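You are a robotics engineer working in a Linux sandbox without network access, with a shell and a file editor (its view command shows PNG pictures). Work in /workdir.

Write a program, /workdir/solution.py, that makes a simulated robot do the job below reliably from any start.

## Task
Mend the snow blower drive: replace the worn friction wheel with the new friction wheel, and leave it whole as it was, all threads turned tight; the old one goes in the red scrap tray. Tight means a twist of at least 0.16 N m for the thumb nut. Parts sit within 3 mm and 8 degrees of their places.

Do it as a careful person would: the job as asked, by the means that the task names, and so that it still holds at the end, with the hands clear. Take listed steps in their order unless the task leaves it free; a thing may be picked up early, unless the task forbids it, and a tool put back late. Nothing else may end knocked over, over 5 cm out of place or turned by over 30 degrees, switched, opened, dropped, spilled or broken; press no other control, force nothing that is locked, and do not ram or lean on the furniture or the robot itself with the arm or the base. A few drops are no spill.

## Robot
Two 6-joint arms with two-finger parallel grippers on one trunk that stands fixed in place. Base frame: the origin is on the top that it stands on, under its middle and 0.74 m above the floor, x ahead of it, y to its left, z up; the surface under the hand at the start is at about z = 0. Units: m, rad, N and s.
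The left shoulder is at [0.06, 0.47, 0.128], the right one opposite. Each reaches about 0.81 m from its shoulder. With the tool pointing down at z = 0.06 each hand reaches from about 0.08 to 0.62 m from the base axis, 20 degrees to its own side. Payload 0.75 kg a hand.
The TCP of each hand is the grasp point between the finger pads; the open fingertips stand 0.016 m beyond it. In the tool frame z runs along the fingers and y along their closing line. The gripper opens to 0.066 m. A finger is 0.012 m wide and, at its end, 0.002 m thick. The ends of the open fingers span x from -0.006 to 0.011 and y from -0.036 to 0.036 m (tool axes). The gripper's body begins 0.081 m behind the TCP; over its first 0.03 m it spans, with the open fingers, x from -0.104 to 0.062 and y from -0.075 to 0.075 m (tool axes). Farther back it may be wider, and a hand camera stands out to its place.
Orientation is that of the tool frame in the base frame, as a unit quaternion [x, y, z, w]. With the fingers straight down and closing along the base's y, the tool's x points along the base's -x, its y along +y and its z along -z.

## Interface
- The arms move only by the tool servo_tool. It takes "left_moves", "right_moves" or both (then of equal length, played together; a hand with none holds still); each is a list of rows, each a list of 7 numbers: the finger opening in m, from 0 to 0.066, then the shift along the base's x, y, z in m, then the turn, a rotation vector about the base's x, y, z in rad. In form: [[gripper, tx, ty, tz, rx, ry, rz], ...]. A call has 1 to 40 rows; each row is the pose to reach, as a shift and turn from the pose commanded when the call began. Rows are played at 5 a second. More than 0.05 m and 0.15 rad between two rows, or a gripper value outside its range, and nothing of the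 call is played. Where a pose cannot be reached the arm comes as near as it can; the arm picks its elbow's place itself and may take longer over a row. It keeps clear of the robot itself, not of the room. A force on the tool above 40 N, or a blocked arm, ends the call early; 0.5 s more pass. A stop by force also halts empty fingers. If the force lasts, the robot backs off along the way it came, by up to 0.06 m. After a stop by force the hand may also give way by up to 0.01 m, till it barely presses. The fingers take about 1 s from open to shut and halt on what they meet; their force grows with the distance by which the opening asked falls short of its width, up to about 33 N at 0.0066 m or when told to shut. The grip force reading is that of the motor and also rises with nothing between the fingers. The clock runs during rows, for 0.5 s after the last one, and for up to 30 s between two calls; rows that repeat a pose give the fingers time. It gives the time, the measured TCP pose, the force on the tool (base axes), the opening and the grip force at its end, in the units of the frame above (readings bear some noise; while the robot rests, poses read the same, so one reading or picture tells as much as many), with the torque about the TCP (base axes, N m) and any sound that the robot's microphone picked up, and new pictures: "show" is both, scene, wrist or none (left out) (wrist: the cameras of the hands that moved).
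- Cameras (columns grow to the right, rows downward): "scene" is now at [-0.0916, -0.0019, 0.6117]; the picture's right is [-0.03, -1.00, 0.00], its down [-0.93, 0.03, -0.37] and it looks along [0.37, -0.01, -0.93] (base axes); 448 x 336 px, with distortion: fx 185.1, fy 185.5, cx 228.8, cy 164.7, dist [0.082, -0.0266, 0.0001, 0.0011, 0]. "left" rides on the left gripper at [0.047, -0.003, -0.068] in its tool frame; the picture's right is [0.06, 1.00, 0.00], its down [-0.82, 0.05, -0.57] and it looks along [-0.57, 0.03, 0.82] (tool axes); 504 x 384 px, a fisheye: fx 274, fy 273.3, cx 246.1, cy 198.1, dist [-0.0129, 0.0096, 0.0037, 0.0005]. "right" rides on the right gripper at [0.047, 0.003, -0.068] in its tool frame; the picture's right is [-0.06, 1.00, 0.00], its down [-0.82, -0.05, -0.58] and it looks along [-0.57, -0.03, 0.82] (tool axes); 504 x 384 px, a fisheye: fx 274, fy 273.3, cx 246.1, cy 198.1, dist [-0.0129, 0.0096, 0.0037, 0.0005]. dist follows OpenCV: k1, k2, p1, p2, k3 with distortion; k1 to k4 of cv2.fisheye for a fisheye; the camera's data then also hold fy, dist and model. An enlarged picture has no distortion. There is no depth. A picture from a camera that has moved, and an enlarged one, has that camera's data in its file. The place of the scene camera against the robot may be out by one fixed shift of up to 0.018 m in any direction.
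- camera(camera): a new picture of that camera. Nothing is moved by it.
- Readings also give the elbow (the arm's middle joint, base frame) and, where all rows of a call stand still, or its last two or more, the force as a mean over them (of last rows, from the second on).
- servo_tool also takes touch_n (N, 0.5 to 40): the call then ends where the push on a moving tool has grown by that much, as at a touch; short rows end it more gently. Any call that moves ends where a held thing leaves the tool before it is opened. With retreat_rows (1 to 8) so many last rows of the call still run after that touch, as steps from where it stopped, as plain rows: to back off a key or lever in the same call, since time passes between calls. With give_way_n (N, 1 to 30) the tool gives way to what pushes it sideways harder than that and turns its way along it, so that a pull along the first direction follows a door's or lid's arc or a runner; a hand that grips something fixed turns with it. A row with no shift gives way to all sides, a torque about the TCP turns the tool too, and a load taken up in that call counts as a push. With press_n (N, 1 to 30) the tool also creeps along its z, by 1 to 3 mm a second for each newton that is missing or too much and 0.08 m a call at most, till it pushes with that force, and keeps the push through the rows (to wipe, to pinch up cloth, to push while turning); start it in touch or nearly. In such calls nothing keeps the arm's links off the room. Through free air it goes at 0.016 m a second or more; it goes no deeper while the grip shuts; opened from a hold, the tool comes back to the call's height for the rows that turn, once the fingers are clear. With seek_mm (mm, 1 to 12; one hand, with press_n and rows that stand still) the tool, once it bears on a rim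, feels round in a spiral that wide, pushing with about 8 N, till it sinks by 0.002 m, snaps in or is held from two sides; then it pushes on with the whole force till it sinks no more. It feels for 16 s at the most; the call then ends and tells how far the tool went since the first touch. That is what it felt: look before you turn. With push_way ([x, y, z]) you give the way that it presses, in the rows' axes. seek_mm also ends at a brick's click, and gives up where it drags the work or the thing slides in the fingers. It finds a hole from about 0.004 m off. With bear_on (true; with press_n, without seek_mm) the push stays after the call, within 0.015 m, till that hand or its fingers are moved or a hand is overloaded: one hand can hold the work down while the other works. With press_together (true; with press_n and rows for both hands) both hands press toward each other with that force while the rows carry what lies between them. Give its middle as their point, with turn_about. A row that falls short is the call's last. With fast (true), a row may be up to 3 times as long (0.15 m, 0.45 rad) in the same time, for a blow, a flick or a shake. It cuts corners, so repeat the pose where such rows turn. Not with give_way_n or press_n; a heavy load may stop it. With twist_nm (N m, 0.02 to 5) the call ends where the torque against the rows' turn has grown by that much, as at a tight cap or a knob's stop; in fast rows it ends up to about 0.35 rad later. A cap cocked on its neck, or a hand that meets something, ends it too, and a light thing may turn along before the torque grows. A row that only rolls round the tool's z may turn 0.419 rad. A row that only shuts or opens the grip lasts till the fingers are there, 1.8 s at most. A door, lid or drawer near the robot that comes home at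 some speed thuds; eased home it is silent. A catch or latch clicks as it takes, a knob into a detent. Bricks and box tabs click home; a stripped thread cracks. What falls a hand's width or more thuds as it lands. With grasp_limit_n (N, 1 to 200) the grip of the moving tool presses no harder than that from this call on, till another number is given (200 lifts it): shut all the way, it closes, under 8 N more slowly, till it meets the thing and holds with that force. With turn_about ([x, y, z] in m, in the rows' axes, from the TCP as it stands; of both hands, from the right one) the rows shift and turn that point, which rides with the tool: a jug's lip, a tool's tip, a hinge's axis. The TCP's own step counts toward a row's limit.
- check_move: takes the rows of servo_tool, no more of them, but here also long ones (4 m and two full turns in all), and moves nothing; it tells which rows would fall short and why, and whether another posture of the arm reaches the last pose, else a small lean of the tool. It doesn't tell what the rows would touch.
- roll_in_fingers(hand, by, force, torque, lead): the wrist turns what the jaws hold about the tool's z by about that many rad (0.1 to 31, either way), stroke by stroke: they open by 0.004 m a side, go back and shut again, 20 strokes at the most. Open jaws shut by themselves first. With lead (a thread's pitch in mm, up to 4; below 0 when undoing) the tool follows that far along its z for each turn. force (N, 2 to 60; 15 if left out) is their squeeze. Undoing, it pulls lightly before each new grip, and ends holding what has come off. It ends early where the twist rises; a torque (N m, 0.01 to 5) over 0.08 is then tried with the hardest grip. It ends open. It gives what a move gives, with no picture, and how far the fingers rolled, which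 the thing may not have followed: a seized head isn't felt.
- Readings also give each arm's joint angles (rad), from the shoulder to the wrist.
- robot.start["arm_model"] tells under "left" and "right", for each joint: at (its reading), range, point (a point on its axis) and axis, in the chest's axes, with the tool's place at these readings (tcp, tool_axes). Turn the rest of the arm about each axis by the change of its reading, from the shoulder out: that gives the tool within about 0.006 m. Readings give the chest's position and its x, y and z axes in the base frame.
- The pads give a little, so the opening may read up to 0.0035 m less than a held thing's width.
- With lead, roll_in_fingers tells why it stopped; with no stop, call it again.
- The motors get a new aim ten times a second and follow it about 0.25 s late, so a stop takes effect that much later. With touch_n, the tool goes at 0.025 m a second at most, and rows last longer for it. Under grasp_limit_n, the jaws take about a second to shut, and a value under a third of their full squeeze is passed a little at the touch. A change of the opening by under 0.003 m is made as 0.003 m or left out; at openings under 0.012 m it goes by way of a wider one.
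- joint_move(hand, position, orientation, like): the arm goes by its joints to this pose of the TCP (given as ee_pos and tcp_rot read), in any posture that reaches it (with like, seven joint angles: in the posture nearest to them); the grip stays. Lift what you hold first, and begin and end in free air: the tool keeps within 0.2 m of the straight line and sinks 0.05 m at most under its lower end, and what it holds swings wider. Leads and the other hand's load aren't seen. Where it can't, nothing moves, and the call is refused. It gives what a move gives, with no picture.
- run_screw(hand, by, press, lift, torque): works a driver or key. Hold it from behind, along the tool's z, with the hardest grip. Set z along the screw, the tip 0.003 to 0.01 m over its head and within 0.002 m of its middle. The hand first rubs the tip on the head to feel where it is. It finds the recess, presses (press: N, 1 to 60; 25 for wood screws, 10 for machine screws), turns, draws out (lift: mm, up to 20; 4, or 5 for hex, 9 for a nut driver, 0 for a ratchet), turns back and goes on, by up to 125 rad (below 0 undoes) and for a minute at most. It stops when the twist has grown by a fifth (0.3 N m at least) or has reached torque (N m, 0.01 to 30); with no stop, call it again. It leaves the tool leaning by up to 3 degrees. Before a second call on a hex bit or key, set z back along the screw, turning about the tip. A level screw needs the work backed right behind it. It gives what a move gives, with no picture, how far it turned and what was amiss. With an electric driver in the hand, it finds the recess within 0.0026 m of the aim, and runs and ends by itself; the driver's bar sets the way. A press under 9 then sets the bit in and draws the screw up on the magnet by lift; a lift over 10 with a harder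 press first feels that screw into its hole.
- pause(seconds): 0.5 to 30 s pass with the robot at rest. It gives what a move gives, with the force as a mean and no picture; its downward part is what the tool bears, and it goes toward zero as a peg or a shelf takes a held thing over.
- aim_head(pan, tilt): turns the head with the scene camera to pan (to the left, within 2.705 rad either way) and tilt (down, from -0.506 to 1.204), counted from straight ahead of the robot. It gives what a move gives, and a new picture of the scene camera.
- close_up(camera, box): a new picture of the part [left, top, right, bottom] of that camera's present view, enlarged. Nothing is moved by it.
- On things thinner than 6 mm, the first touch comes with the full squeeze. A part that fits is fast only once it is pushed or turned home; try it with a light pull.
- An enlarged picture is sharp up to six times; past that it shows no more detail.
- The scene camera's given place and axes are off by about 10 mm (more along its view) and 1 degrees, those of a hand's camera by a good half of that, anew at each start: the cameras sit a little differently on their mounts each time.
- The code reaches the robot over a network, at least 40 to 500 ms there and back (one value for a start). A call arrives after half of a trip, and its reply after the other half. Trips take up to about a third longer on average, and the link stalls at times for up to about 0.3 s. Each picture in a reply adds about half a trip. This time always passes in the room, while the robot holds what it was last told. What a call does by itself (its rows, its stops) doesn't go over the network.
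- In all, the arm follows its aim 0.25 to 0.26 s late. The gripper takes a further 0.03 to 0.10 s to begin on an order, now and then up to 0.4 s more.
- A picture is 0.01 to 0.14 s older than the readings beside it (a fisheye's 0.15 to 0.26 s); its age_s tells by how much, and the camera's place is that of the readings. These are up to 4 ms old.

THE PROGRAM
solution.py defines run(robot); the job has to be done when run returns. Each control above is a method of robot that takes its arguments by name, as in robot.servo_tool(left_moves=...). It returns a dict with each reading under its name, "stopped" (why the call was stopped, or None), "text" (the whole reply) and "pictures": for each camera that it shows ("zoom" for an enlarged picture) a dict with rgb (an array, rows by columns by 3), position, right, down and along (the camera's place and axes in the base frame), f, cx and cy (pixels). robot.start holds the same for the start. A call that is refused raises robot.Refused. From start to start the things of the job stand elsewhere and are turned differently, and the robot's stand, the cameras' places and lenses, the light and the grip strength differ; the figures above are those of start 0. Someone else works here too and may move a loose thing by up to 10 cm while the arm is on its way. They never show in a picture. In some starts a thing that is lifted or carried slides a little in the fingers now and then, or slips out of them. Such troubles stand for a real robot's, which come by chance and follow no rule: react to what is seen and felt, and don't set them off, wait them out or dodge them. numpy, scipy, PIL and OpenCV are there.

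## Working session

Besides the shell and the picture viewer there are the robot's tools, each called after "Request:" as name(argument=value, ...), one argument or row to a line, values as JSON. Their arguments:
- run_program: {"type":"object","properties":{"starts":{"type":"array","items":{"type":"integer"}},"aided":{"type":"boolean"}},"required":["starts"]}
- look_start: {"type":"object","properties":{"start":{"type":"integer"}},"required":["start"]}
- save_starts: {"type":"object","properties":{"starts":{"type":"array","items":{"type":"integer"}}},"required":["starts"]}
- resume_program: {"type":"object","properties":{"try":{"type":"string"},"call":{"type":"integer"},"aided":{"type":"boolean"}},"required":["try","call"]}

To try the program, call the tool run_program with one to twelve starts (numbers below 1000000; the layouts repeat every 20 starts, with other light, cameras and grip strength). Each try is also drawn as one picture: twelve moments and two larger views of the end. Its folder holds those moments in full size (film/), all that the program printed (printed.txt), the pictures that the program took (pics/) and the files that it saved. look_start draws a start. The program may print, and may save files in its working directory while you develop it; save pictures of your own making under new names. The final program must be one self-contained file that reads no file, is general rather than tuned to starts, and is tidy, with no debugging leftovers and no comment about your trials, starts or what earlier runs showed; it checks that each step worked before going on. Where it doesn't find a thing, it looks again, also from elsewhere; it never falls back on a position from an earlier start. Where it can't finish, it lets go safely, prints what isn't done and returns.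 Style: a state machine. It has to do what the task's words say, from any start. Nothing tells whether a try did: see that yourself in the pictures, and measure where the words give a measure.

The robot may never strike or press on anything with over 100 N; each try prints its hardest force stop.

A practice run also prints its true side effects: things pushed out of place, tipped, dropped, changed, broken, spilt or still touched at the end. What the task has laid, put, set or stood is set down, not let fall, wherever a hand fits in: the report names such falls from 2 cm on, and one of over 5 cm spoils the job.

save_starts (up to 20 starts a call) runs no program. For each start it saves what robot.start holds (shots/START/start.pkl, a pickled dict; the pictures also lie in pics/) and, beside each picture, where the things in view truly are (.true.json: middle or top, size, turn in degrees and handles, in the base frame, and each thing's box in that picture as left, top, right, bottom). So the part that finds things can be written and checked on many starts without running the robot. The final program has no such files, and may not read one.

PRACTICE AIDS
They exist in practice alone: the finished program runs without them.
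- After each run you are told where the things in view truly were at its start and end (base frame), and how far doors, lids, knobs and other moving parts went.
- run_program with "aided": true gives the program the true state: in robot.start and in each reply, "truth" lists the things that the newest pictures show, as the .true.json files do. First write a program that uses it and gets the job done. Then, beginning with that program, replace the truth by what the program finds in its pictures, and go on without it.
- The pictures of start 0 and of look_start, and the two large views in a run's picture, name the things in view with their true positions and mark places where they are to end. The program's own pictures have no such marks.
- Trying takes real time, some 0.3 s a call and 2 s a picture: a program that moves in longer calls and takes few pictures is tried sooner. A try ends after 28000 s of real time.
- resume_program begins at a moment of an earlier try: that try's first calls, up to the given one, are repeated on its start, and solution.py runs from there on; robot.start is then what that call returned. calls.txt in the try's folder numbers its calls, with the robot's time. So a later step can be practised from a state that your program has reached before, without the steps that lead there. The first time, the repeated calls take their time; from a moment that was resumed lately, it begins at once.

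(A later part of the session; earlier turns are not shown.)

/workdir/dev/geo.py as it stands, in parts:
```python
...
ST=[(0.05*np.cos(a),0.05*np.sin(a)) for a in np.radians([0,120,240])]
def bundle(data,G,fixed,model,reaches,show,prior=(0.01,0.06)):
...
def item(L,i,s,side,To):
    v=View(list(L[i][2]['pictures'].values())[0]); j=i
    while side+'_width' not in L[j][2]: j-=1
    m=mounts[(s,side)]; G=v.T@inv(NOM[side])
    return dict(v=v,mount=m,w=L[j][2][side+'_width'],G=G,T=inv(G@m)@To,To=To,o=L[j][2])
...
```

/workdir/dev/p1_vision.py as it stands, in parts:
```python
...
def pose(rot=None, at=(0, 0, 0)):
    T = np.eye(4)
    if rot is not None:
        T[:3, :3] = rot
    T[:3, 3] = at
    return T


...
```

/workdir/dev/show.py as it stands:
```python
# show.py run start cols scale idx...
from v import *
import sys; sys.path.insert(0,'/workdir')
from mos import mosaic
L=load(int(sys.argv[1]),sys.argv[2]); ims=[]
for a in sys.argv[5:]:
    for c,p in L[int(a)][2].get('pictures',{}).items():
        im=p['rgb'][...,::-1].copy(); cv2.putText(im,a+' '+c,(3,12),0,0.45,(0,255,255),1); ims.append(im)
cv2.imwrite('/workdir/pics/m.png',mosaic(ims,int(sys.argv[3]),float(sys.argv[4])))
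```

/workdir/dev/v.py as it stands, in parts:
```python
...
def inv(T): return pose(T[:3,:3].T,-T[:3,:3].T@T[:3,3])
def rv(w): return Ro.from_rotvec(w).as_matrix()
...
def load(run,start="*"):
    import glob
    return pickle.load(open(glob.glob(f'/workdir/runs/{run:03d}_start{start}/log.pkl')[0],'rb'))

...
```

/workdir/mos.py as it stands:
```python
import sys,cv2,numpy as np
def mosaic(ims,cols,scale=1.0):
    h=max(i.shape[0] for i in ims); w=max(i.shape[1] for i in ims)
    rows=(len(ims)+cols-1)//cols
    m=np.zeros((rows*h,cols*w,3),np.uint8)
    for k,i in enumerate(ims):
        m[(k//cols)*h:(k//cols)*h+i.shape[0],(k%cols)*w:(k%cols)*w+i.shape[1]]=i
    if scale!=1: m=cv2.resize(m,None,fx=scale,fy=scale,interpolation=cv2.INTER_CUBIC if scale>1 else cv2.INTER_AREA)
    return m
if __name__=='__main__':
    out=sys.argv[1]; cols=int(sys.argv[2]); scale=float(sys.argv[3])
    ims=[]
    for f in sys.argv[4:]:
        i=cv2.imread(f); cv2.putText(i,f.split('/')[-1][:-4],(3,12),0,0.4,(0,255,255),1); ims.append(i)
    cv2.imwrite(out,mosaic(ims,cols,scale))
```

Request:
resume_program(
  try="008_start0",
  call=76,
  aided=true,
)

```text
start 0: the program ran to its end; ended at 644 s after 256 calls; force stops 0; side effects: friction wheel old was dropped, not set down; picture: runs/009_start0/film.png
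truly, at the start (base frame, m): new friction wheel middle [0.067, -0.276, 0.012], turned 172.0 degrees; clamp plate middle [0.29, -0.1, 0.061], turned -90.0 degrees; thumb nut middle [0.34, -0.1, 0.073], turned -90.0 degrees; thumb nut middle [0.265, -0.057, 0.073], turned -90.0 degrees; thumb nut middle [0.265, -0.143, 0.073], turned -90.0 degrees; ball bearing middle [0.29, -0.1, 0.111], turned -90.0 degrees; worn friction wheel middle [0.29, -0.1, 0.062], turned -90.0 degrees; scrap top [0.28, 0.17, 0.004], turned -90.0 degrees; red scrap tray middle [0.28, 0.17, 0.013], turned -90.0 degrees; leaflet middle [0.534, 0.114, 0.133], turned -82.0 degrees
truly, at the end (base frame, m): new friction wheel middle [0.067, -0.276, 0.012], turned 172.0 degrees; clamp plate middle [0.286, -0.375, 0.008], turned -125.0 degrees; thumb nut middle [0.341, -0.243, 0.017], turned 150.0 degrees; thumb nut middle [0.239, -0.243, 0.017], turned -179.0 degrees; thumb nut middle [0.291, -0.238, 0.017], turned -125.0 degrees; ball bearing middle [0.405, -0.301, 0.006], turned -99.0 degrees; worn friction wheel middle [0.154, -0.085, 0.012], turned -69.0 degrees; scrap top [0.28, 0.17, 0.004], turned -90.0 degrees; red scrap tray middle [0.28, 0.17, 0.013], turned -90.0 degrees; leaflet middle [0.534, 0.114, 0.133], turned -82.0 degrees
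5  171. ] hd 51  F [1.  2.2 0.3] T [-0.03  0.02 -0.03] w 0.0254 33.2  []
145 touch [ -49.7 -141.    33.8] hd 52  F [-0.5 -0.1  2.4] T [ 0.08 -0.02  0.  ] w 0.0254 33.0 stopped in row 8 (right hand): the force on the tool changed by as muc ["stopped in row 8 (right hand): the force on the tool changed by as much as was asked; the commanded pose now lies on the row's line, as far along as the tool got"]
MARK 225 nuts parked
PHOTOS plate stage [153, 155, 158, 160, 163, 165]
173 at collar [ 1.2  2.7 72.8] hd 58 miss [ 0.4 -0.2  0.2  0.1 -0.  -0.1] F [-1.9 -2.4 -0.3] T [ 0.05 -0.02 -0.03] w 0.0661 0.0  []
MARK 250 at collar
175 grip [ 1.8  2.9 73.2] hd 58  F [-2.1 -2.   0.6] T [-0.18 -0.15 -0.09] w 0.0515 32.7  []
176 lift [ 1.   2.6 84.3] hd 58  F [ 0.6  2.3 -5.1] T [0.04 0.   0.01] w 0.0515 33.2  []
178 lift [  2.6   3.7 156.5] hd 58  F [-0.8  0.8 -4.3] T [ 0.05  0.03 -0.03] w 0.0515 33.4  []
[([0.291, -0.1, 0.145], -91.0, 0)]
182 over [   1.2 -263.9  168.3] hd 23  F [ 2.2  1.1 -2.8] T [ 0.   -0.04 -0.03] w 0.0515 33.1  []
184 touch [  -1.1 -271.7   20.3] hd 23  F [ 1.6  0.6 -0.7] T [ 0.21 -0.11 -0.02] w 0.0515 33.5 stopped in row 7 (right hand): the force on the tool changed by as muc ["stopped in row 7 (right hand): the force on the tool changed by as much as was asked; the commanded pose now lies on the row's line, as far along as the tool got"]
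MARK 264 plate parked
PHOTOS plate alone [192, 194, 197, 199]
PHOTOS wheel stage [204, 206, 209, 211, 214, 216]
225 at hub [ 1.3  2.6 75.3] hd 58 miss [ 0.3 -0.1 -0.3  0.1 -0.1 -0.1] F [-2.  -1.4 -0.5] T [ 0.02  0.04 -0.03] w 0.0661 0.1  []
MARK 302 at hub
227 grip [ 1.9  3.4 75.8] hd 58  F [-0.4 -1.5 -0.2] T [-0.08  0.08 -0.05] w 0.0392 32.5  []
228 lift [ 1.7  3.3 86.6] hd 58  F [ 1.2  2.9 -6.9] T [ 0.11 -0.04  0.03] w 0.0392 32.4  []
230 lift [  2.9   3.6 169.6] hd 58  F [-0.3  0.5 -5.9] T [0.03 0.02 0.02] w 0.0392 33.2  []
[([0.291, -0.101, 0.156], -90.0, 0)]
234 over [-136.4   19.8  167. ] hd 80  F [ 0.5  4.7 -2.2] T [-0.02  0.04  0.03] w 0.0392 32.3  ["right hand out of reach, approached as far as the arm can: row 6 (row 6: the arm would meet the robot's body; short by 0.021 m and 0.0 rad)"]
236 touch [-136.4   18.9  162.1] hd 80  F [ 1.9  3.7 -3. ] T [-0.03  0.03  0.01] w 0.0392 32.0  ["right hand out of reach, approached as far as the arm can: row 2 (row 2: the arm would meet the robot's body; short by 0.007 m and 0.0 rad)"]
MARK 316 worn parked
PHOTOS bare stage [244, 246, 249, 251, 254, 256]
MARK 332 end
```

```bash
cd /workdir; head -72 runs/009_start0/printed.txt | cut -c1-190 | sed 's/  */ /g'; cd dev; python3 show.py 9 0 4 0.85 155 160 165 174 177 179 194 197 211 216 226 231 246 251 254 256
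```

```text
3 over [ -0.5 -135.6 163.1] hd 44 F [1.5 2.7 0.1] T [-0.03 0.02 -0.02] w 0.0234 33.0 []
5 touch [ -0.3 -140.7 23.3] hd 45 F [1.9 1.6 2.7] T [ 0.02 -0.05 0.02] w 0.0234 32.8 stopped in row 8 (right hand): the force on the tool changed by as muc ["stopped in row 8 (right han
swing 129.99999999999997 215.88074495360055
12 loc 0.74 [-0.31 1.7 -1.3 -1.32 -1.41 2.79] [0.36 0.34 0.33 0.21 0.26 0.18]
17 loc 0.69 [ 0.08 1.81 -1.21 -1.21 -1.14 3.26] [0.18 0.17 0.24 0.17 0.21 0.18]
21 down [48.9 3.6 90.4] hd 130 miss [-0.5 -1.7 -0.9 -0.3 0.1 -0. ] F [ 2.6 3.2 -0.6] T [-0.05 0. -0.03] w 0.0364 0.0 []
0 miss [-0.5 -1.7 -0.9 -0.3 0.1 -0. ] dz 0.2 [ 0.9 0.1 -8.1] [-0.32 -0.5 -0.02] 0.0254 [([0.34, -0.1, 0.073], -4.0, 0)] []
1 miss [-1.9 0.6 2. -0. -0.2 -0.6] dz 0.4 [ 4.4 3.9 -8.3] [ 0.12 -0.26 -0.07] 0.0254 [([0.34, -0.1, 0.073], 82.0, 0)] []
2 miss [-0.8 -0.3 2.3 0.2 -0.3 -0.5] dz 0.7 [ 3.6 2.9 -11.4] [ 0.02 -0.26 -0.06] 0.0254 [([0.34, -0.1, 0.074], 167.0, 0)] []
3 miss [-0.9 0.5 1.1 0.1 -0.2 0.4] dz 0.6 [ 2.5 3.5 -7. ] [-0.15 -0.34 -0.06] 0.0254 [([0.34, -0.1, 0.074], -108.0, 0)] []
4 miss [-0.1 0.3 0.1 0.1 0.1 -0.1] dz 0.8 [ 3.2 2.8 -6.7] [-0.08 -0.34 0. ] 0.0254 [([0.34, -0.1, 0.074], -23.0, 0)] []
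5 miss [-0.5 -0.3 0.5 0.1 -0.1 -0.4] dz 1.0 [ 3.6 4.2 -8.3] [-0.28 -0.56 -0.03] 0.0254 [([0.34, -0.1, 0.075], 63.0, 0)] []
6 miss [ 0.3 -0.4 -0.1 -0. -0.2 0.1] dz 0.6 [ 3.8 3.5 -8.5] [-0.11 -0.39 -0.06] 0.0256 [([0.34, -0.1, 0.075], 148.0, 0)] []
7 miss [ 0. -0.2 -0.3 0.1 0. -0.1] dz 0.6 [ 0.8 1.6 -7.8] [ 0.01 -0.32 -0.07] 0.0256 [([0.34, -0.1, 0.075], -127.0, 0)] []
8 miss [-0.4 0.4 0.3 0.1 0. 0.3] dz 0.3 [ 3.5 3.1 -9. ] [-0.07 -0.39 -0.08] 0.0254 [([0.34, -0.1, 0.076], -41.0, 0)] []
9 miss [ 0. 0.4 0.3 0. -0.1 -0. ] dz 0.8 [ 1.5 2.2 -7.1] [ 0.05 -0.4 -0.06] 0.0254 [([0.34, -0.1, 0.076], 44.0, 0)] []
10 miss [-0.3 0.3 -0.1 0.1 0. -0.1] dz 0.4 [ 2.1 2.5 -4.8] [-0.3 -0.36 -0.07] 0.0254 [([0.34, -0.1, 0.076], 129.0, 0)] []
11 miss [ 0.4 -1.2 0.4 -0.2 -0.1 -0.3] dz 1.0 [ 1.9 1.5 -7.4] [ 0.19 -0.18 -0.05] 0.0256 [([0.34, -0.1, 0.076], -146.0, 0)] []
12 miss [ 0.1 0.7 0.1 0.2 -0. 0.2] dz 0.7 [ 2.4 1.2 -7.6] [ 0.07 -0.29 -0.02] 0.0254 [([0.34, -0.1, 0.077], -61.0, 0)] []
13 miss [-0.4 -0.1 -0. -0.1 -0. -0. ] dz 0.7 [ 3.1 2.8 -9.6] [-0.09 -0.46 -0.05] 0.0254 [([0.34, -0.1, 0.077], 24.0, 0)] []
14 miss [-0.5 -0.3 -0.2 -0. 0.2 0.1] dz 0.4 [ 1.3 1. -5.6] [ 0.1 -0.27 -0.07] 0.0254 [([0.34, -0.1, 0.077], 109.0, 0)] []
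15 miss [-0.1 0.1 0.6 -0.2 0.1 0.1] dz 0.7 [ 2.7 2.1 -8.4] [ 0.17 -0.26 -0.05] 0.0256 [([0.34, -0.1, 0.078], -166.0, 0)] []
16 miss [ 0.2 0.2 -0.2 0. -0.3 -0. ] dz 0.5 [ 4.1 2.8 -9. ] [-0.04 -0.38 -0.11] 0.0256 [([0.34, -0.1, 0.078], -81.0, 0)] []
17 miss [-0.2 0.2 -0.3 0.1 0.1 0.1] dz 0.7 [ 3.3 2.3 -8.4] [ 0.07 -0.29 -0.06] 0.0254 [([0.34, -0.1, 0.078], 4.0, 0)] []
18 miss [ 0.1 -0.3 -0.4 -0.1 -0. -0.3] dz 0.7 [ 0.9 1.3 -6.4] [-0.15 -0.38 -0.05] 0.0254 [([0.34, -0.1, 0.078], 89.0, 0)] []
19 miss [-0.2 -0.2 -0.1 0.1 0. 0.2] dz 0.4 [ 2.2 3. -6.9] [-0.1 -0.44 -0.08] 0.0254 [([0.34, -0.1, 0.079], 174.0, 0)] []
20 miss [ 0.2 -0.5 0.1 -0.1 -0. -0.3] dz 0.3 [ 1.5 1.1 -7. ] [ 0.15 -0.24 -0.07] 0.0256 [([0.34, -0.1, 0.079], -101.0, 0)] []
21 miss [ 0.1 -0.1 -0. 0. -0.1 -0. ] dz 0.3 [ 2.8 3.7 -6.4] [-0.29 -0.38 -0.05] 0.0254 [([0.34, -0.1, 0.079], -16.0, 0)] []
22 miss [ 0.3 0.2 0.4 -0.1 -0.1 -0. ] dz 0.6 [ 3. 2.9 -8.6] [ 0.19 -0.23 -0.02] 0.0254 [([0.34, -0.1, 0.08], 69.0, 0)] []
23 miss [-0.2 -0.4 0.4 0.1 0. -0. ] dz 0.7 [ 2.8 3.1 -8.5] [-0.07 -0.41 -0.01] 0.0254 [([0.34, -0.1, 0.08], 154.0, 0)] []
24 miss [-0.5 0.5 -0.2 -0.1 -0. -0. ] dz 0.2 [ 1.9 1.6 -8.1] [-0.1 -0.42 -0.06] 0.0256 [([0.34, -0.1, 0.08], -121.0, 0)] []
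25 miss [-0.6 0. 0.3 0.1 0.1 0.1] dz 5.9 [ 0.8 -0.5 -1.7] [ 0. -0.11 -0.01] 0.0256 [([0.339, -0.101, 0.086], -35.0, 2)] []
73 pull [ 45.7 -0.6 105.4] hd -145 F [-1. -0.7 -2.2] T [ 0.02 -0.03 -0.01] w 0.0256 33.1 []
74 off [ 46.4 0.9 131.5] hd -145 F [-0.3 -0.5 -1.8] T [ 0.02 -0.04 0.02] w 0.0256 33.6 []
77 over [ 52.1 -137.6 168.6] hd 38 F [ 2. 3. -0.6] T [-0.02 0. -0.04] w 0.0256 33.3 []
79 touch [ 51.3 -141.4 33.4] hd 39 F [-1.7 -0.8 2.1] T [ 0.03 -0.02 0.05] w 0.0256 33.2 stopped in row 8 (right hand): the force on the tool changed by as muc ["stopped in row 8 (right
MARK 159 nut0 parked
swing 69.99999999999994 169.99999999999994
86 loc 0.74 [ 3.03 2.22 -0.67 -1.28 0.04 4.41] [0.25 0.37 0.32 0.22 0.16 0.24]
91 loc 0.66 [ 2.01 1.95 -0.01 -1.01 -0.38 3.7 ] [0.16 0.17 0.23 0.16 0.2 0.23]
95 down [-24. 47.2 90.3] hd 71 miss [-0.2 -1.6 -0.8 -0.2 -0.1 -0.5] F [ 0.9 2.7 -0.4] T [-0.04 0. -0.02] w 0.0355 0.1 []
0 miss [-0.2 -1.6 -0.8 -0.2 -0.1 -0.5] dz 0.2 [-1.1 -1.7 -3.2] [ 0.38 -0.18 -0.01] 0.0256 [([0.265, -0.057, 0.073], 10.0, 0)] []
1 miss [-0.1 -1.1 2.9 0. -0.2 -0.9] dz 1.3 [ 0.6 0.5 -7.4] [ 0.42 -0.21 -0.04] 0.0254 [([0.265, -0.057, 0.074], 109.0, 0)] []
2 miss [-0.1 -0.1 1.9 -0. -0.3 -0.4] dz 1.0 [ 2.2 3. -8.9] [ 0.48 -0.3 -0.05] 0.0254 [([0.265, -0.057, 0.074], -152.0, 0)] []
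3 miss [ 0.1 -0.6 0.7 0.1 0. -0.2] dz 0.8 [ 0.6 0.1 -8.6] [ 0.53 -0.15 -0.06] 0.0254 [([0.265, -0.057, 0.074], -52.0, 0)] []
4 miss [ 0.1 -0.4 -0.1 -0. 0.1 -0.3] dz 0.8 [ 0.8 1.7 -7.2] [ 0.35 -0.22 -0.02] 0.0254 [([0.265, -0.057, 0.075], 46.0, 0)] []
5 miss [ 0.2 0.3 0.4 0. -0.2 -0.1] dz 1.0 [ 1.3 2.5 -6.5] [ 0.45 -0.17 -0.06] 0.0256 [([0.265, -0.057, 0.075], 145.0, 0)] []
6 miss [-0.3 -0.7 0.3 -0.1 -0.1 -0.1] dz 1.0 [-0.1 1.8 -5.1] [ 0.39 -0.17 -0.09] 0.0254 [([0.265, -0.057, 0.075], -115.0, 0)] []
7 miss [-0.3 0.2 0.1 0.2 0.2 -0. ] dz 0.9 [ 0.7 1.6 -6.8] [ 0.5 -0.27 -0.06] 0.0254 [([0.265, -0.057, 0.076], -16.0, 0)] []
8 miss [-0.7 0.3 0.4 -0.1 -0.2 0.5] dz 0.5 [ 1.3 0.8 -9. ] [ 0.46 -0.24 -0.06] 0.0252 [([0.265, -0.057, 0.076], 84.0, 0)] []
9 miss [-0.7 0.1 -0.1 0.1 0. -0.2] dz 0.4 [ 0.9 2. -8.2] [ 0.42 -0.2 -0.06] 0.0254 [([0.265, -0.057, 0.076], -176.0, 0)] []
10 miss [ 0.6 -0.6 0.5 -0.1 -0.2 0.2] dz 0.5 [ 1.8 1.8 -8.7] [ 0.46 -0.26 -0.05] 0.0254 [([0.265, -0.057, 0.077], -77.0, 0)] []
11 miss [ 0.2 -0.3 0. 0.1 0.1 -0.2] dz 0.6 [ 0.7 1.5 -7.2] [ 0.4 -0.25 -0.04] 0.0254 [([0.265, -0.057, 0.077], 23.0, 0)] []
12 miss [-0.4 0.2 -0.1 -0.1 -0.1 -0.2] dz 0.8 [ 0.3 2.4 -6.7] [ 0.4 -0.21 -0.09] 0.0256 [([0.265, -0.057, 0.077], 122.0, 0)] []
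13 miss [ 0. -0.1 0.4 0. -0. 0.3] dz 1.0 [ 1.1 1.6 -9.2] [ 0.38 -0.17 -0.01] 0.0254 [([0.265, -0.057, 0.078], -138.0, 0)] []
14 miss [ 0.3 -0.3 0.1 -0. 0.2 -0. ] dz 1.1 [ 1.2 0.9 -7.8] [ 0.47 -0.27 -0.05] 0.0254 [([0.265, -0.057, 0.078], -39.0, 0)] []
15 miss [-0.4 0. 0.1 -0.1 -0.2 -0. ] dz 0.8 [ 1.3 1. -8.2] [ 0.51 -0.21 -0.06] 0.0254 [([0.265, -0.057, 0.078], 61.0, 0)] []
16 miss [-0.3 0.3 -0.2 0.1 0.1 -0. ] dz 1.2 [ 0.6 0.8 -6.5] [ 0.39 -0.24 -0.05] 0.0254 [([0.265, -0.057, 0.079], 160.0, 0)] []
17 miss [ 1.1 0. 0.1 0.2 -0. -0. ] dz 0.6 [-0.2 0. -6.1] [ 0.38 -0.21 -0.05] 0.0256 [([0.265, -0.057, 0.079], -100.0, 0)] []
18 miss [-0.7 -0.2 0.4 -0.2 -0.1 -0. ] dz 1.1 [ 1.4 2.3 -7.3] [ 0.4 -0.22 -0.04] 0.0254 [([0.265, -0.057, 0.079], -1.0, 0)] []
19 miss [ 0.5 0.2 -0.3 -0.1 -0.1 -0.3] dz 0.7 [ 1.3 0.8 -7.4] [ 0.31 -0.27 -0.04] 0.0256 [([0.265, -0.057, 0.08], 99.0, 0)] []
20 miss [-1.2 -0.4 0.2 -0. 0.1 0.3] dz 1.0 [ 0.9 1. -7.8] [ 0.42 -0.24 -0.06] 0.0254 [([0.265, -0.057, 0.08], -161.0, 0)] []
21 miss [-0.1 -0.2 0.1 -0. 0.1 -0.1] dz 8.9 [-1.1 -2.8 -0.4] [-0.02 -0.07 0.01] 0.0254 [([0.263, -0.058, 0.089], -62.0, 1)] []
139 pull [-27.3 43.3 109.7] hd 170 F [-1.4 -2.2 -1.1] T [-0.01 -0.02 0. ] w 0.0254 32.8 []
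140 off [-26.8 45. 131.5] hd 170 F [-0.2 0. -1.6] T [-0.02 0.02 0. ] w 0.0254 33.3 []
143 over [ -49.9 -135.5 171. ] hd 51 F [1. 2.2 0.3] T [-0.03 0.02 -0.03] w 0.0254 33.2 []
145 touch [ -49.7 -141. 33.8] hd 52 F [-0.5 -0.1 2.4] T [ 0.08 -0.02 0. ] w 0.0254 33.0 stopped in row 8 (right hand): the force on the tool changed by as muc ["stopped in row 8 (righ
MARK 225 nuts parked
PHOTOS plate stage [153, 155, 158, 160, 163, 165]
173 at collar [ 1.2 2.7 72.8] hd 58 miss [ 0.4 -0.2 0.2 0.1 -0. -0.1] F [-1.9 -2.4 -0.3] T [ 0.05 -0.02 -0.03] w 0.0661 0.0 []
MARK 250 at collar
175 grip [ 1.8 2.9 73.2] hd 58 F [-2.1 -2. 0.6] T [-0.18 -0.15 -0.09] w 0.0515 32.7 []
```

View /workdir/pics/m.png

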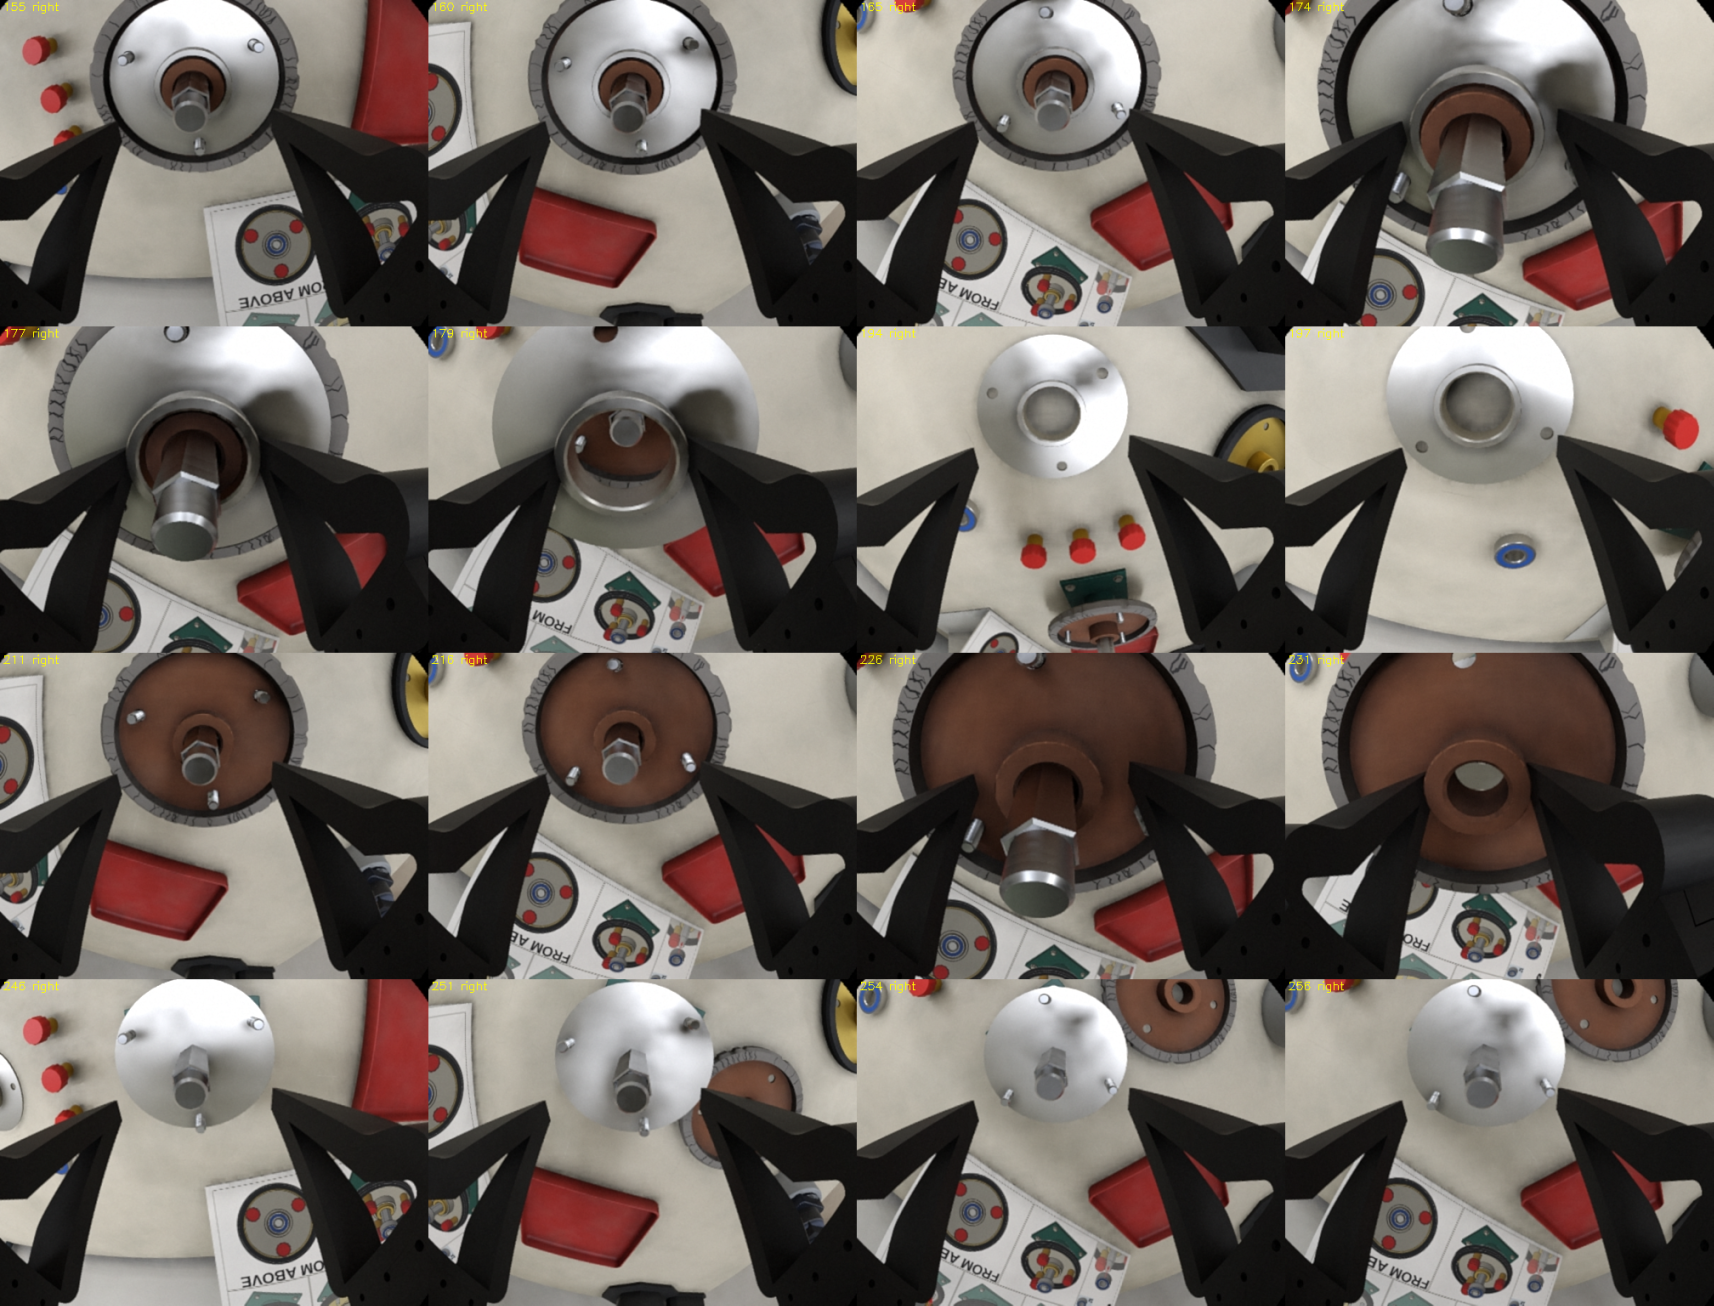

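```bash
cd /workdir/dev; cat > crop.py <<'EOF'
# crop.py cols scale run:start:idx:x0,y0,x1,y1 ...
from v import *
import sys; sys.path.insert(0,'/workdir')
from mos import mosaic
ims=[]; C={}
for a in sys.argv[3:]:
    r,s,i,b=a.split(':'); L=C.setdefault((r,s),None) or load(int(r),s); C[r,s]=L; x0,y0,x1,y1=map(int,b.split(','))
    im=list(L[int(i)][2]['pictures'].values())[0]['rgb'][y0:y1,x0:x1,::-1]
    ims.append(cv2.resize(im,None,fx=float(sys.argv[2]),fy=float(sys.argv[2]),interpolation=cv2.INTER_CUBIC))
cv2.imwrite('/workdir/pics/m.png',mosaic(ims,int(sys.argv[1])))
EOF
python3 crop.py 3 2 9:0:155:95,0,355,220 9:0:211:105,0,365,220 9:0:246:95,0,355,220 9:0:194:100,0,360,220 5:12:42:100,0,360,220 5:14:46:100,0,360,220; python3 -c "
from v import *
L=load(5,12)
for i in range(38,49): print(i,L[i][0],L[i][1] if L[i][0]!='servo_tool' else '',L[i][2].get('right_ee_pos'))"
```

```text
38 servo_tool  [0.34, -0.0579, 0.2005]
39 servo_tool  [0.2229, -0.2117, 0.204]
40 servo_tool  [0.2009, -0.2356, 0.099]
41 camera {'camera': 'right'} None
42 close_up {'camera': 'right', 'box': [140.72918757951845, 44.11935714008507, 360.72918757951845, 264.11935714008507]} None
43 servo_tool  [0.2191, -0.2165, 0.0783]
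44 camera {'camera': 'right'} None
45 close_up {'camera': 'right', 'box': [157.84743462236224, 0.0, 377.84743462236224, 220.0]} None
46 servo_tool  [0.214, -0.2164, 0.0755]
47 camera {'camera': 'right'} None
48 close_up {'camera': 'right', 'box': [114.3742069792896, 0.0, 334.3742069792896, 220.0]} NoneTraceback (most recent call last):
  File "/workdir/dev/crop.py", line 8, in <module>
    im=list(L[int(i)][2]['pictures'].values())[0]['rgb'][y0:y1,x0:x1,::-1]
       ~~~~~~~~~~~~~~~~~~~~~~~~~~~~~~~~~~~~~~~^^^
IndexError: list index out of range
```

View /workdir/pics/m.png

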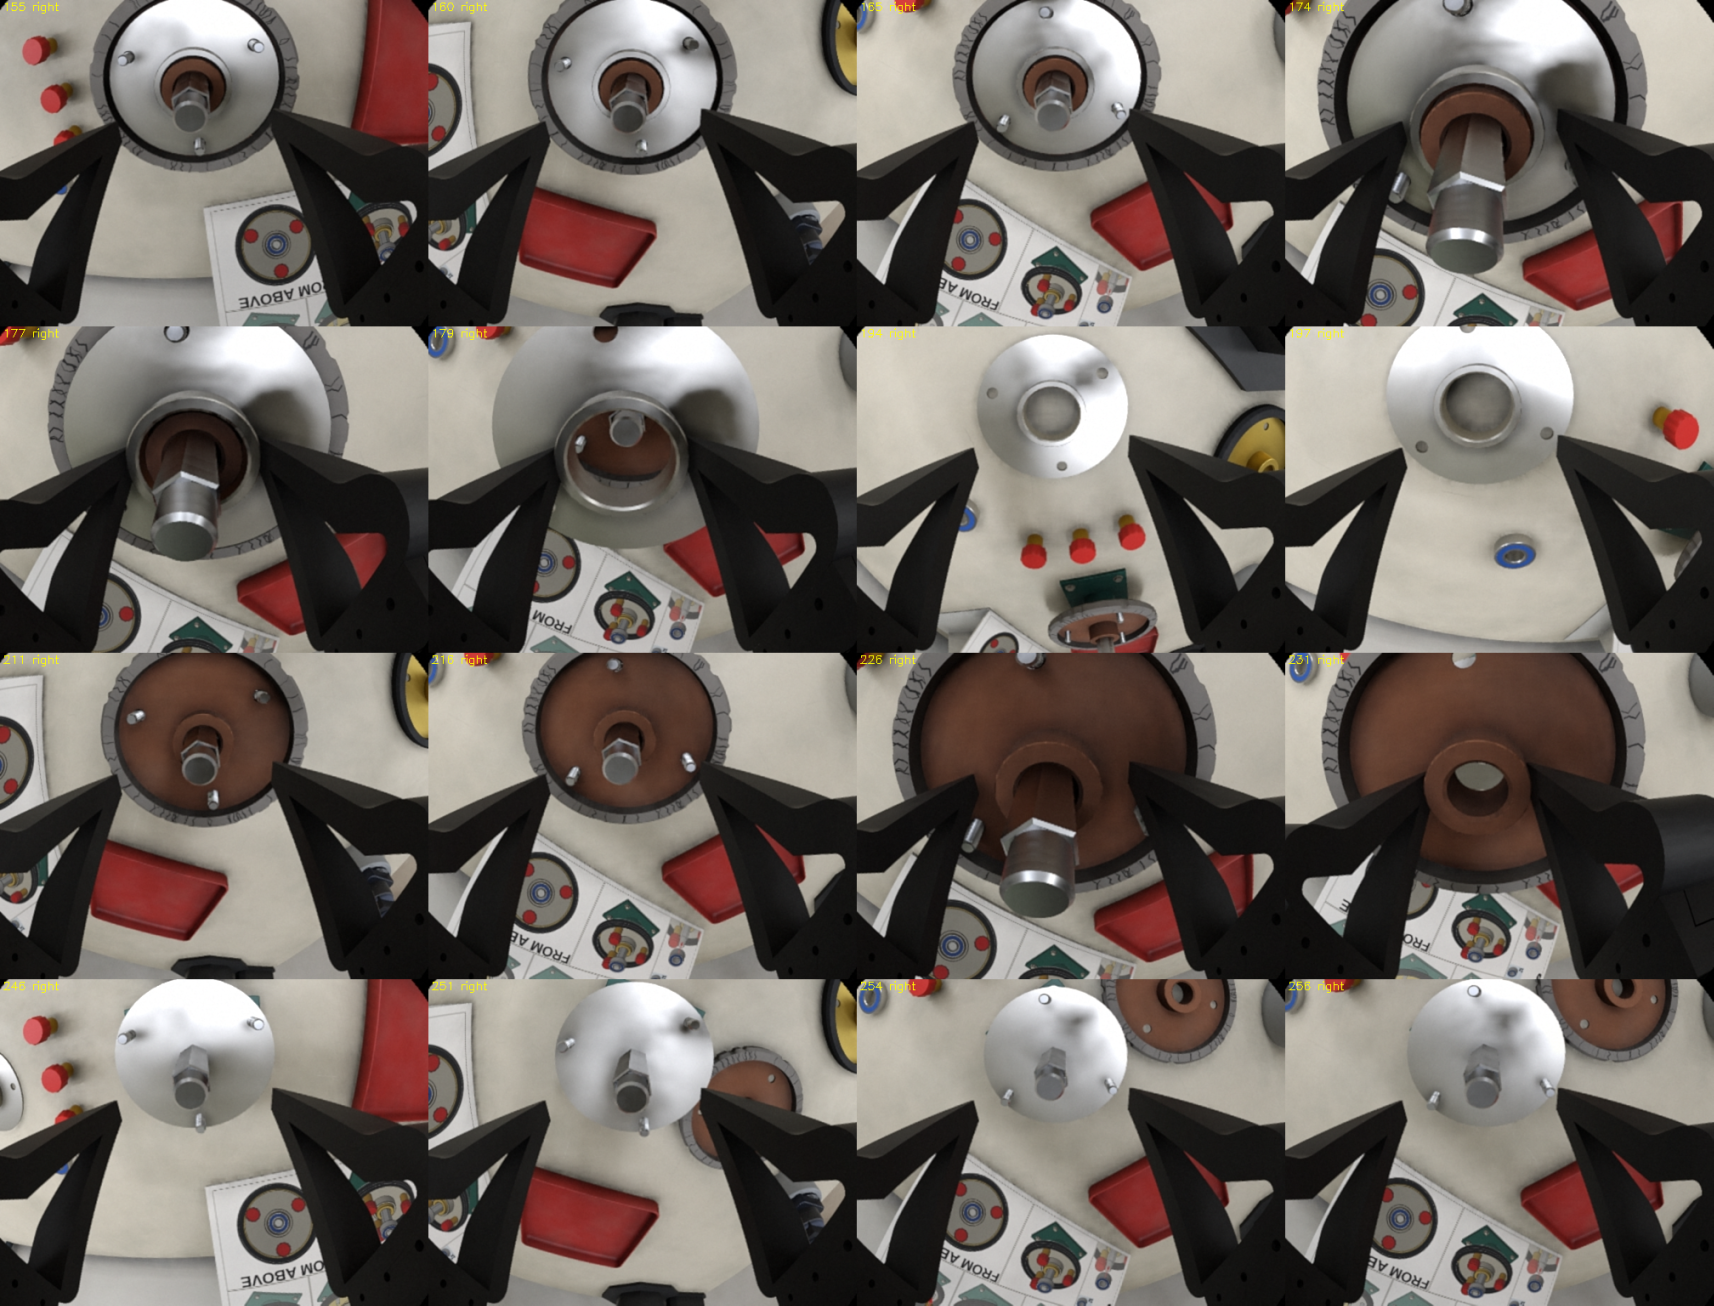

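```bash
cd /workdir/dev; rm -f ../pics/m.png; python3 crop.py 3 2 9:0:155:95,0,355,220 9:0:211:105,0,365,220 9:0:246:95,0,355,220 9:0:194:100,0,360,220 5:12:41:120,40,380,260 5:14:44:120,0,380,220
```

```text
(no output)
```

View /workdir/pics/m.png

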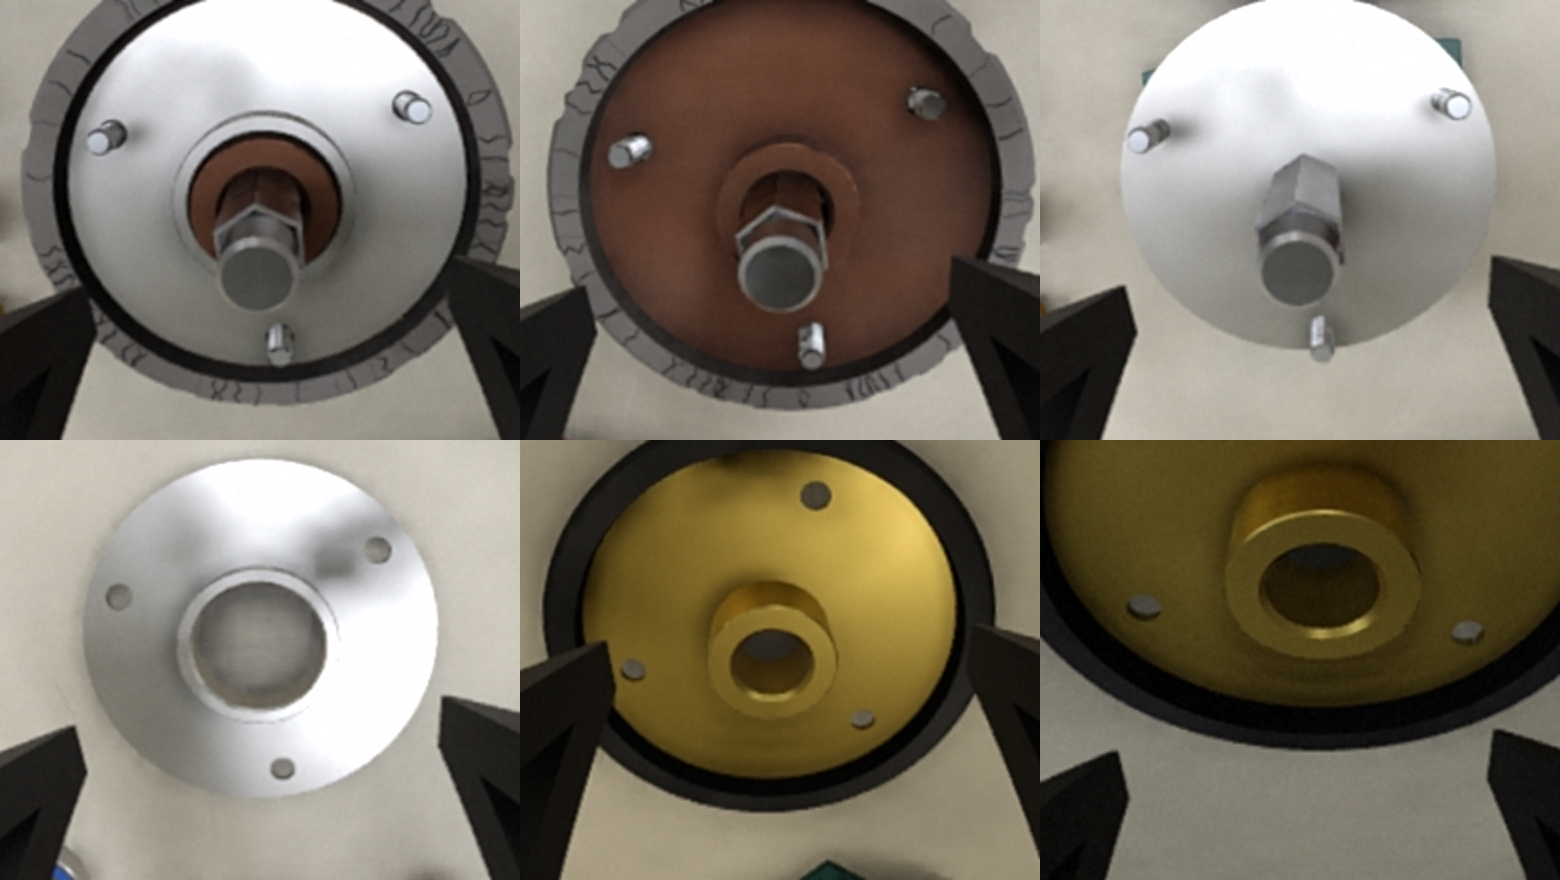

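```bash
cd /workdir/dev; rm -f ../pics/m.png; cat > g2.py <<'EOF'
from geo import *
mm=lambda **k:{a:b/1e3 for a,b in k.items()}
L=load(9,0); L7=load(7,0); To=pose(None,[0.29,-0.1,0])
E=lambda d:None
def items(idx,To):
    out=[]
    for i in idx:
        d=item(L,i,0,'right',To); G=pose(rv(np.radians([-0.9,-1.0,3.1]))@d['G'][:3,:3],d['G'][:3,3]+[.002,.0015,-.001]); d['T']=inv(G@d['mount'])@To; out.append(d)
    return out
G=mm(pr=61.5,pz=56,sr=7,sz=119.3,hr=20.2,hz=72.7,hb=11.4,ti=64.5,tz=66,to=75,dr=64,dz=53,tr=2.6,st=68,sc=50,fr=58,fz=50,cr=25.4,cz=68.8,cb=21.2)
def model(G,d):
    k=d['kind']; rings=[(0,0,G['sz'],G['sr'],'lum',0,2)]; solids=[(0,0,0,.0085,.05,G['sz']-.001),(0,0,0,.0105,.05,.105)]
    if k!='bare':
        rings+=[(0,0,G['hz'],G['hr'],'red',1,2)]*(k=='plate')+[(0,0,G['tz'],G['ti'],'lum',-1,0 if k=='wheel' else 1),(0,0,G['tz'],G['to'],'lum',-1,0)]
        solids+=[(0,0,0,G['hr'],.05,G['hz']),(0,0,G['ti'],G['to'],.05,G['tz'])]
    if k=='plate': rings+=[(0,0,G['pz'],G['pr'],'lum',1,0),(0,0,G['cz'],G['cr'],'lum',0,2)]; solids+=[(0,0,.021,G['cr'],.05,G['cz'])]
    if k=='wheel': rings+=[(0,0,G['dz'],G['dr'],'red',1,1)]
    if k=='bare': rings+=[(0,0,G['fz'],G['fr'],'lum',1,0)]
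    for x,y in ST: rings+=[(x,y,G['st'],G['tr'],'lum',0,2)]
    return rings,solids
data=[]
for k,idx in (('plate',[153,155,158,160,163,165,174]),('wheel',[204,206,209,211,214,216,226]),('bare',[244,246,249,251,254,256])):
    for d in items(idx,To): d['kind']=k; data.append(d)
bundle(data,G,('pr','pz','sz','sc','fz','dz'),model,[(10,0),(6,1),(4,1),(3,1),(3,2),(3,2),(2,2),(1.5,2),(1,2)],[1,6,10,13,15,17],prior=(0.003,0.012))
EOF
python3 g2.py | tail -2; python3 -c "
import cv2; im=cv2.imread('../pics/m.png'); print(im.shape)"
```

```text
1 med [0.17, 0.17, 0.2, 0.19, 0.16, 0.18, 0.4, 0.15, 0.15, 0.17, 0.16, 0.17, 0.19, 0.2, 0.14, 0.13, 0.14, 0.18, 0.16, 0.16]
{'pr': 61.5, 'pz': 56.0, 'sr': 6.88, 'sz': 119.3, 'hr': 20.74, 'hz': 70.2, 'hb': 11.4, 'ti': 63.39, 'tz': 63.37, 'to': 73.86, 'dr': 63.71, 'dz': 53.0, 'tr': 3.08, 'st': 69.37, 'sc': 50.0, 'fr': 59.64, 'fz': 50.0, 'cr': 25.36, 'cz': 69.89, 'cb': 21.2}
(768, 1512, 3)
```

View /workdir/pics/m.png

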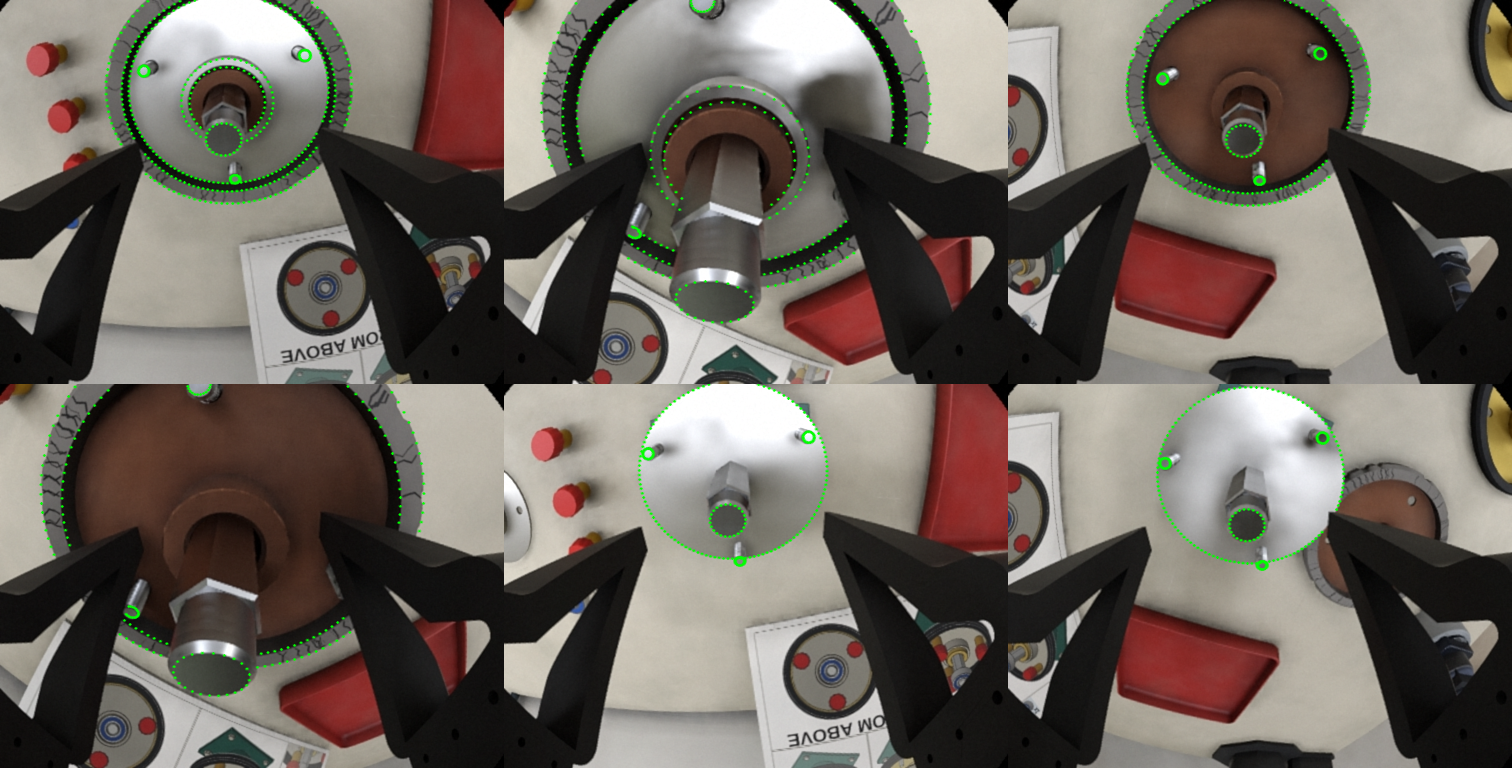

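```bash
cd /workdir/dev; rm -f ../pics/m.png; cat > g3.py <<'EOF'
from geo import *
mm=lambda **k:{a:b/1e3 for a,b in k.items()}
G=mm(hr=20,hz=23.5,hb=12,ti=63.5,tz=14,to=75,dr=63.5,dz=3,ho=4.2,sc=50,a=0,pr=61.5,pz=3,cr=25.8,cz=15.5,cb=21.5,po=4.2)
def model(G,d):
    if d['kind']=='plate':
        return [(0,0,G['pz'],G['pr'],'lum',0,0),(0,0,G['cz'],G['cr'],'lum',0,2),(0,0,G['cz'],G['cb'],'lum',0,2)]+[(x,y,G['pz'],G['po'],'lum',0,1) for x,y in ST],[(0,0,.021,G['cr'],0,G['cz'])]
    rings=[(0,0,G['tz'],G['to'],'lum',-1,0),(0,0,G['dz'],G['dr'],'gold',1,0),(0,0,G['hz'],G['hr'],'lum',0,2),(0,0,G['hz'],G['hb'],'lum',0,2)]
    solids=[(0,0,0,G['hr']-.0003,0,G['hz']),(0,0,G['ti'],G['to'],0,G['tz'])]
    for x,y in ST: rings+=[(x,y,G['dz'],G['ho'],'gold',-1,1)]
    return rings,solids
data=[]
for s in (12,14):
    L=load(5,s); t=[t for t in L[0][2]['truth'] if t['name']=='new friction wheel'][0]
    for i in (41,44,47):
        d=item(L,i,s,'right',pose(rv([0,0,np.radians(t['yaw']+90)]),[*t['centre'][:2],0])); d['kind']='new'; data.append(d)
L=load(9,0)
for i in (192,194,197,199):
    d=item(L,i,0,'right',pose(rv([0,0,np.radians(-125+90)]),[.286,-.375,0])); Gt=pose(rv(np.radians([-0.9,-1.0,3.1]))@d['G'][:3,:3],d['G'][:3,3]+[.002,.0015,-.001]); d['T']=inv(Gt@d['mount'])@d['To']; d['kind']='plate'; data.append(d)
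bundle(data,G,('sc','dz','a','ti','pz','pr'),model,[(25,0),(16,0),(10,0),(9,1),(6,1),(4,1),(3,1),(3,2),(3,2),(2,2),(1.5,2),(1,2)],[0,1,3,5,7,8],prior=(0.006,0.05))
EOF
python3 g3.py | tail -2
```

```text
1 med [0.16, 0.16, 0.16, 0.16, 0.18, 0.17, 0.14, 0.16, 0.13, 0.14]
{'hr': 19.61, 'hz': 25.42, 'hb': 12.55, 'ti': 63.5, 'tz': 11.97, 'to': 75.92, 'dr': 65.26, 'dz': 3.0, 'ho': 3.94, 'sc': 50.0, 'a': 0.0, 'pr': 61.5, 'pz': 3.0, 'cr': 26.49, 'cz': 12.63, 'cb': 21.59, 'po': 4.65}
```

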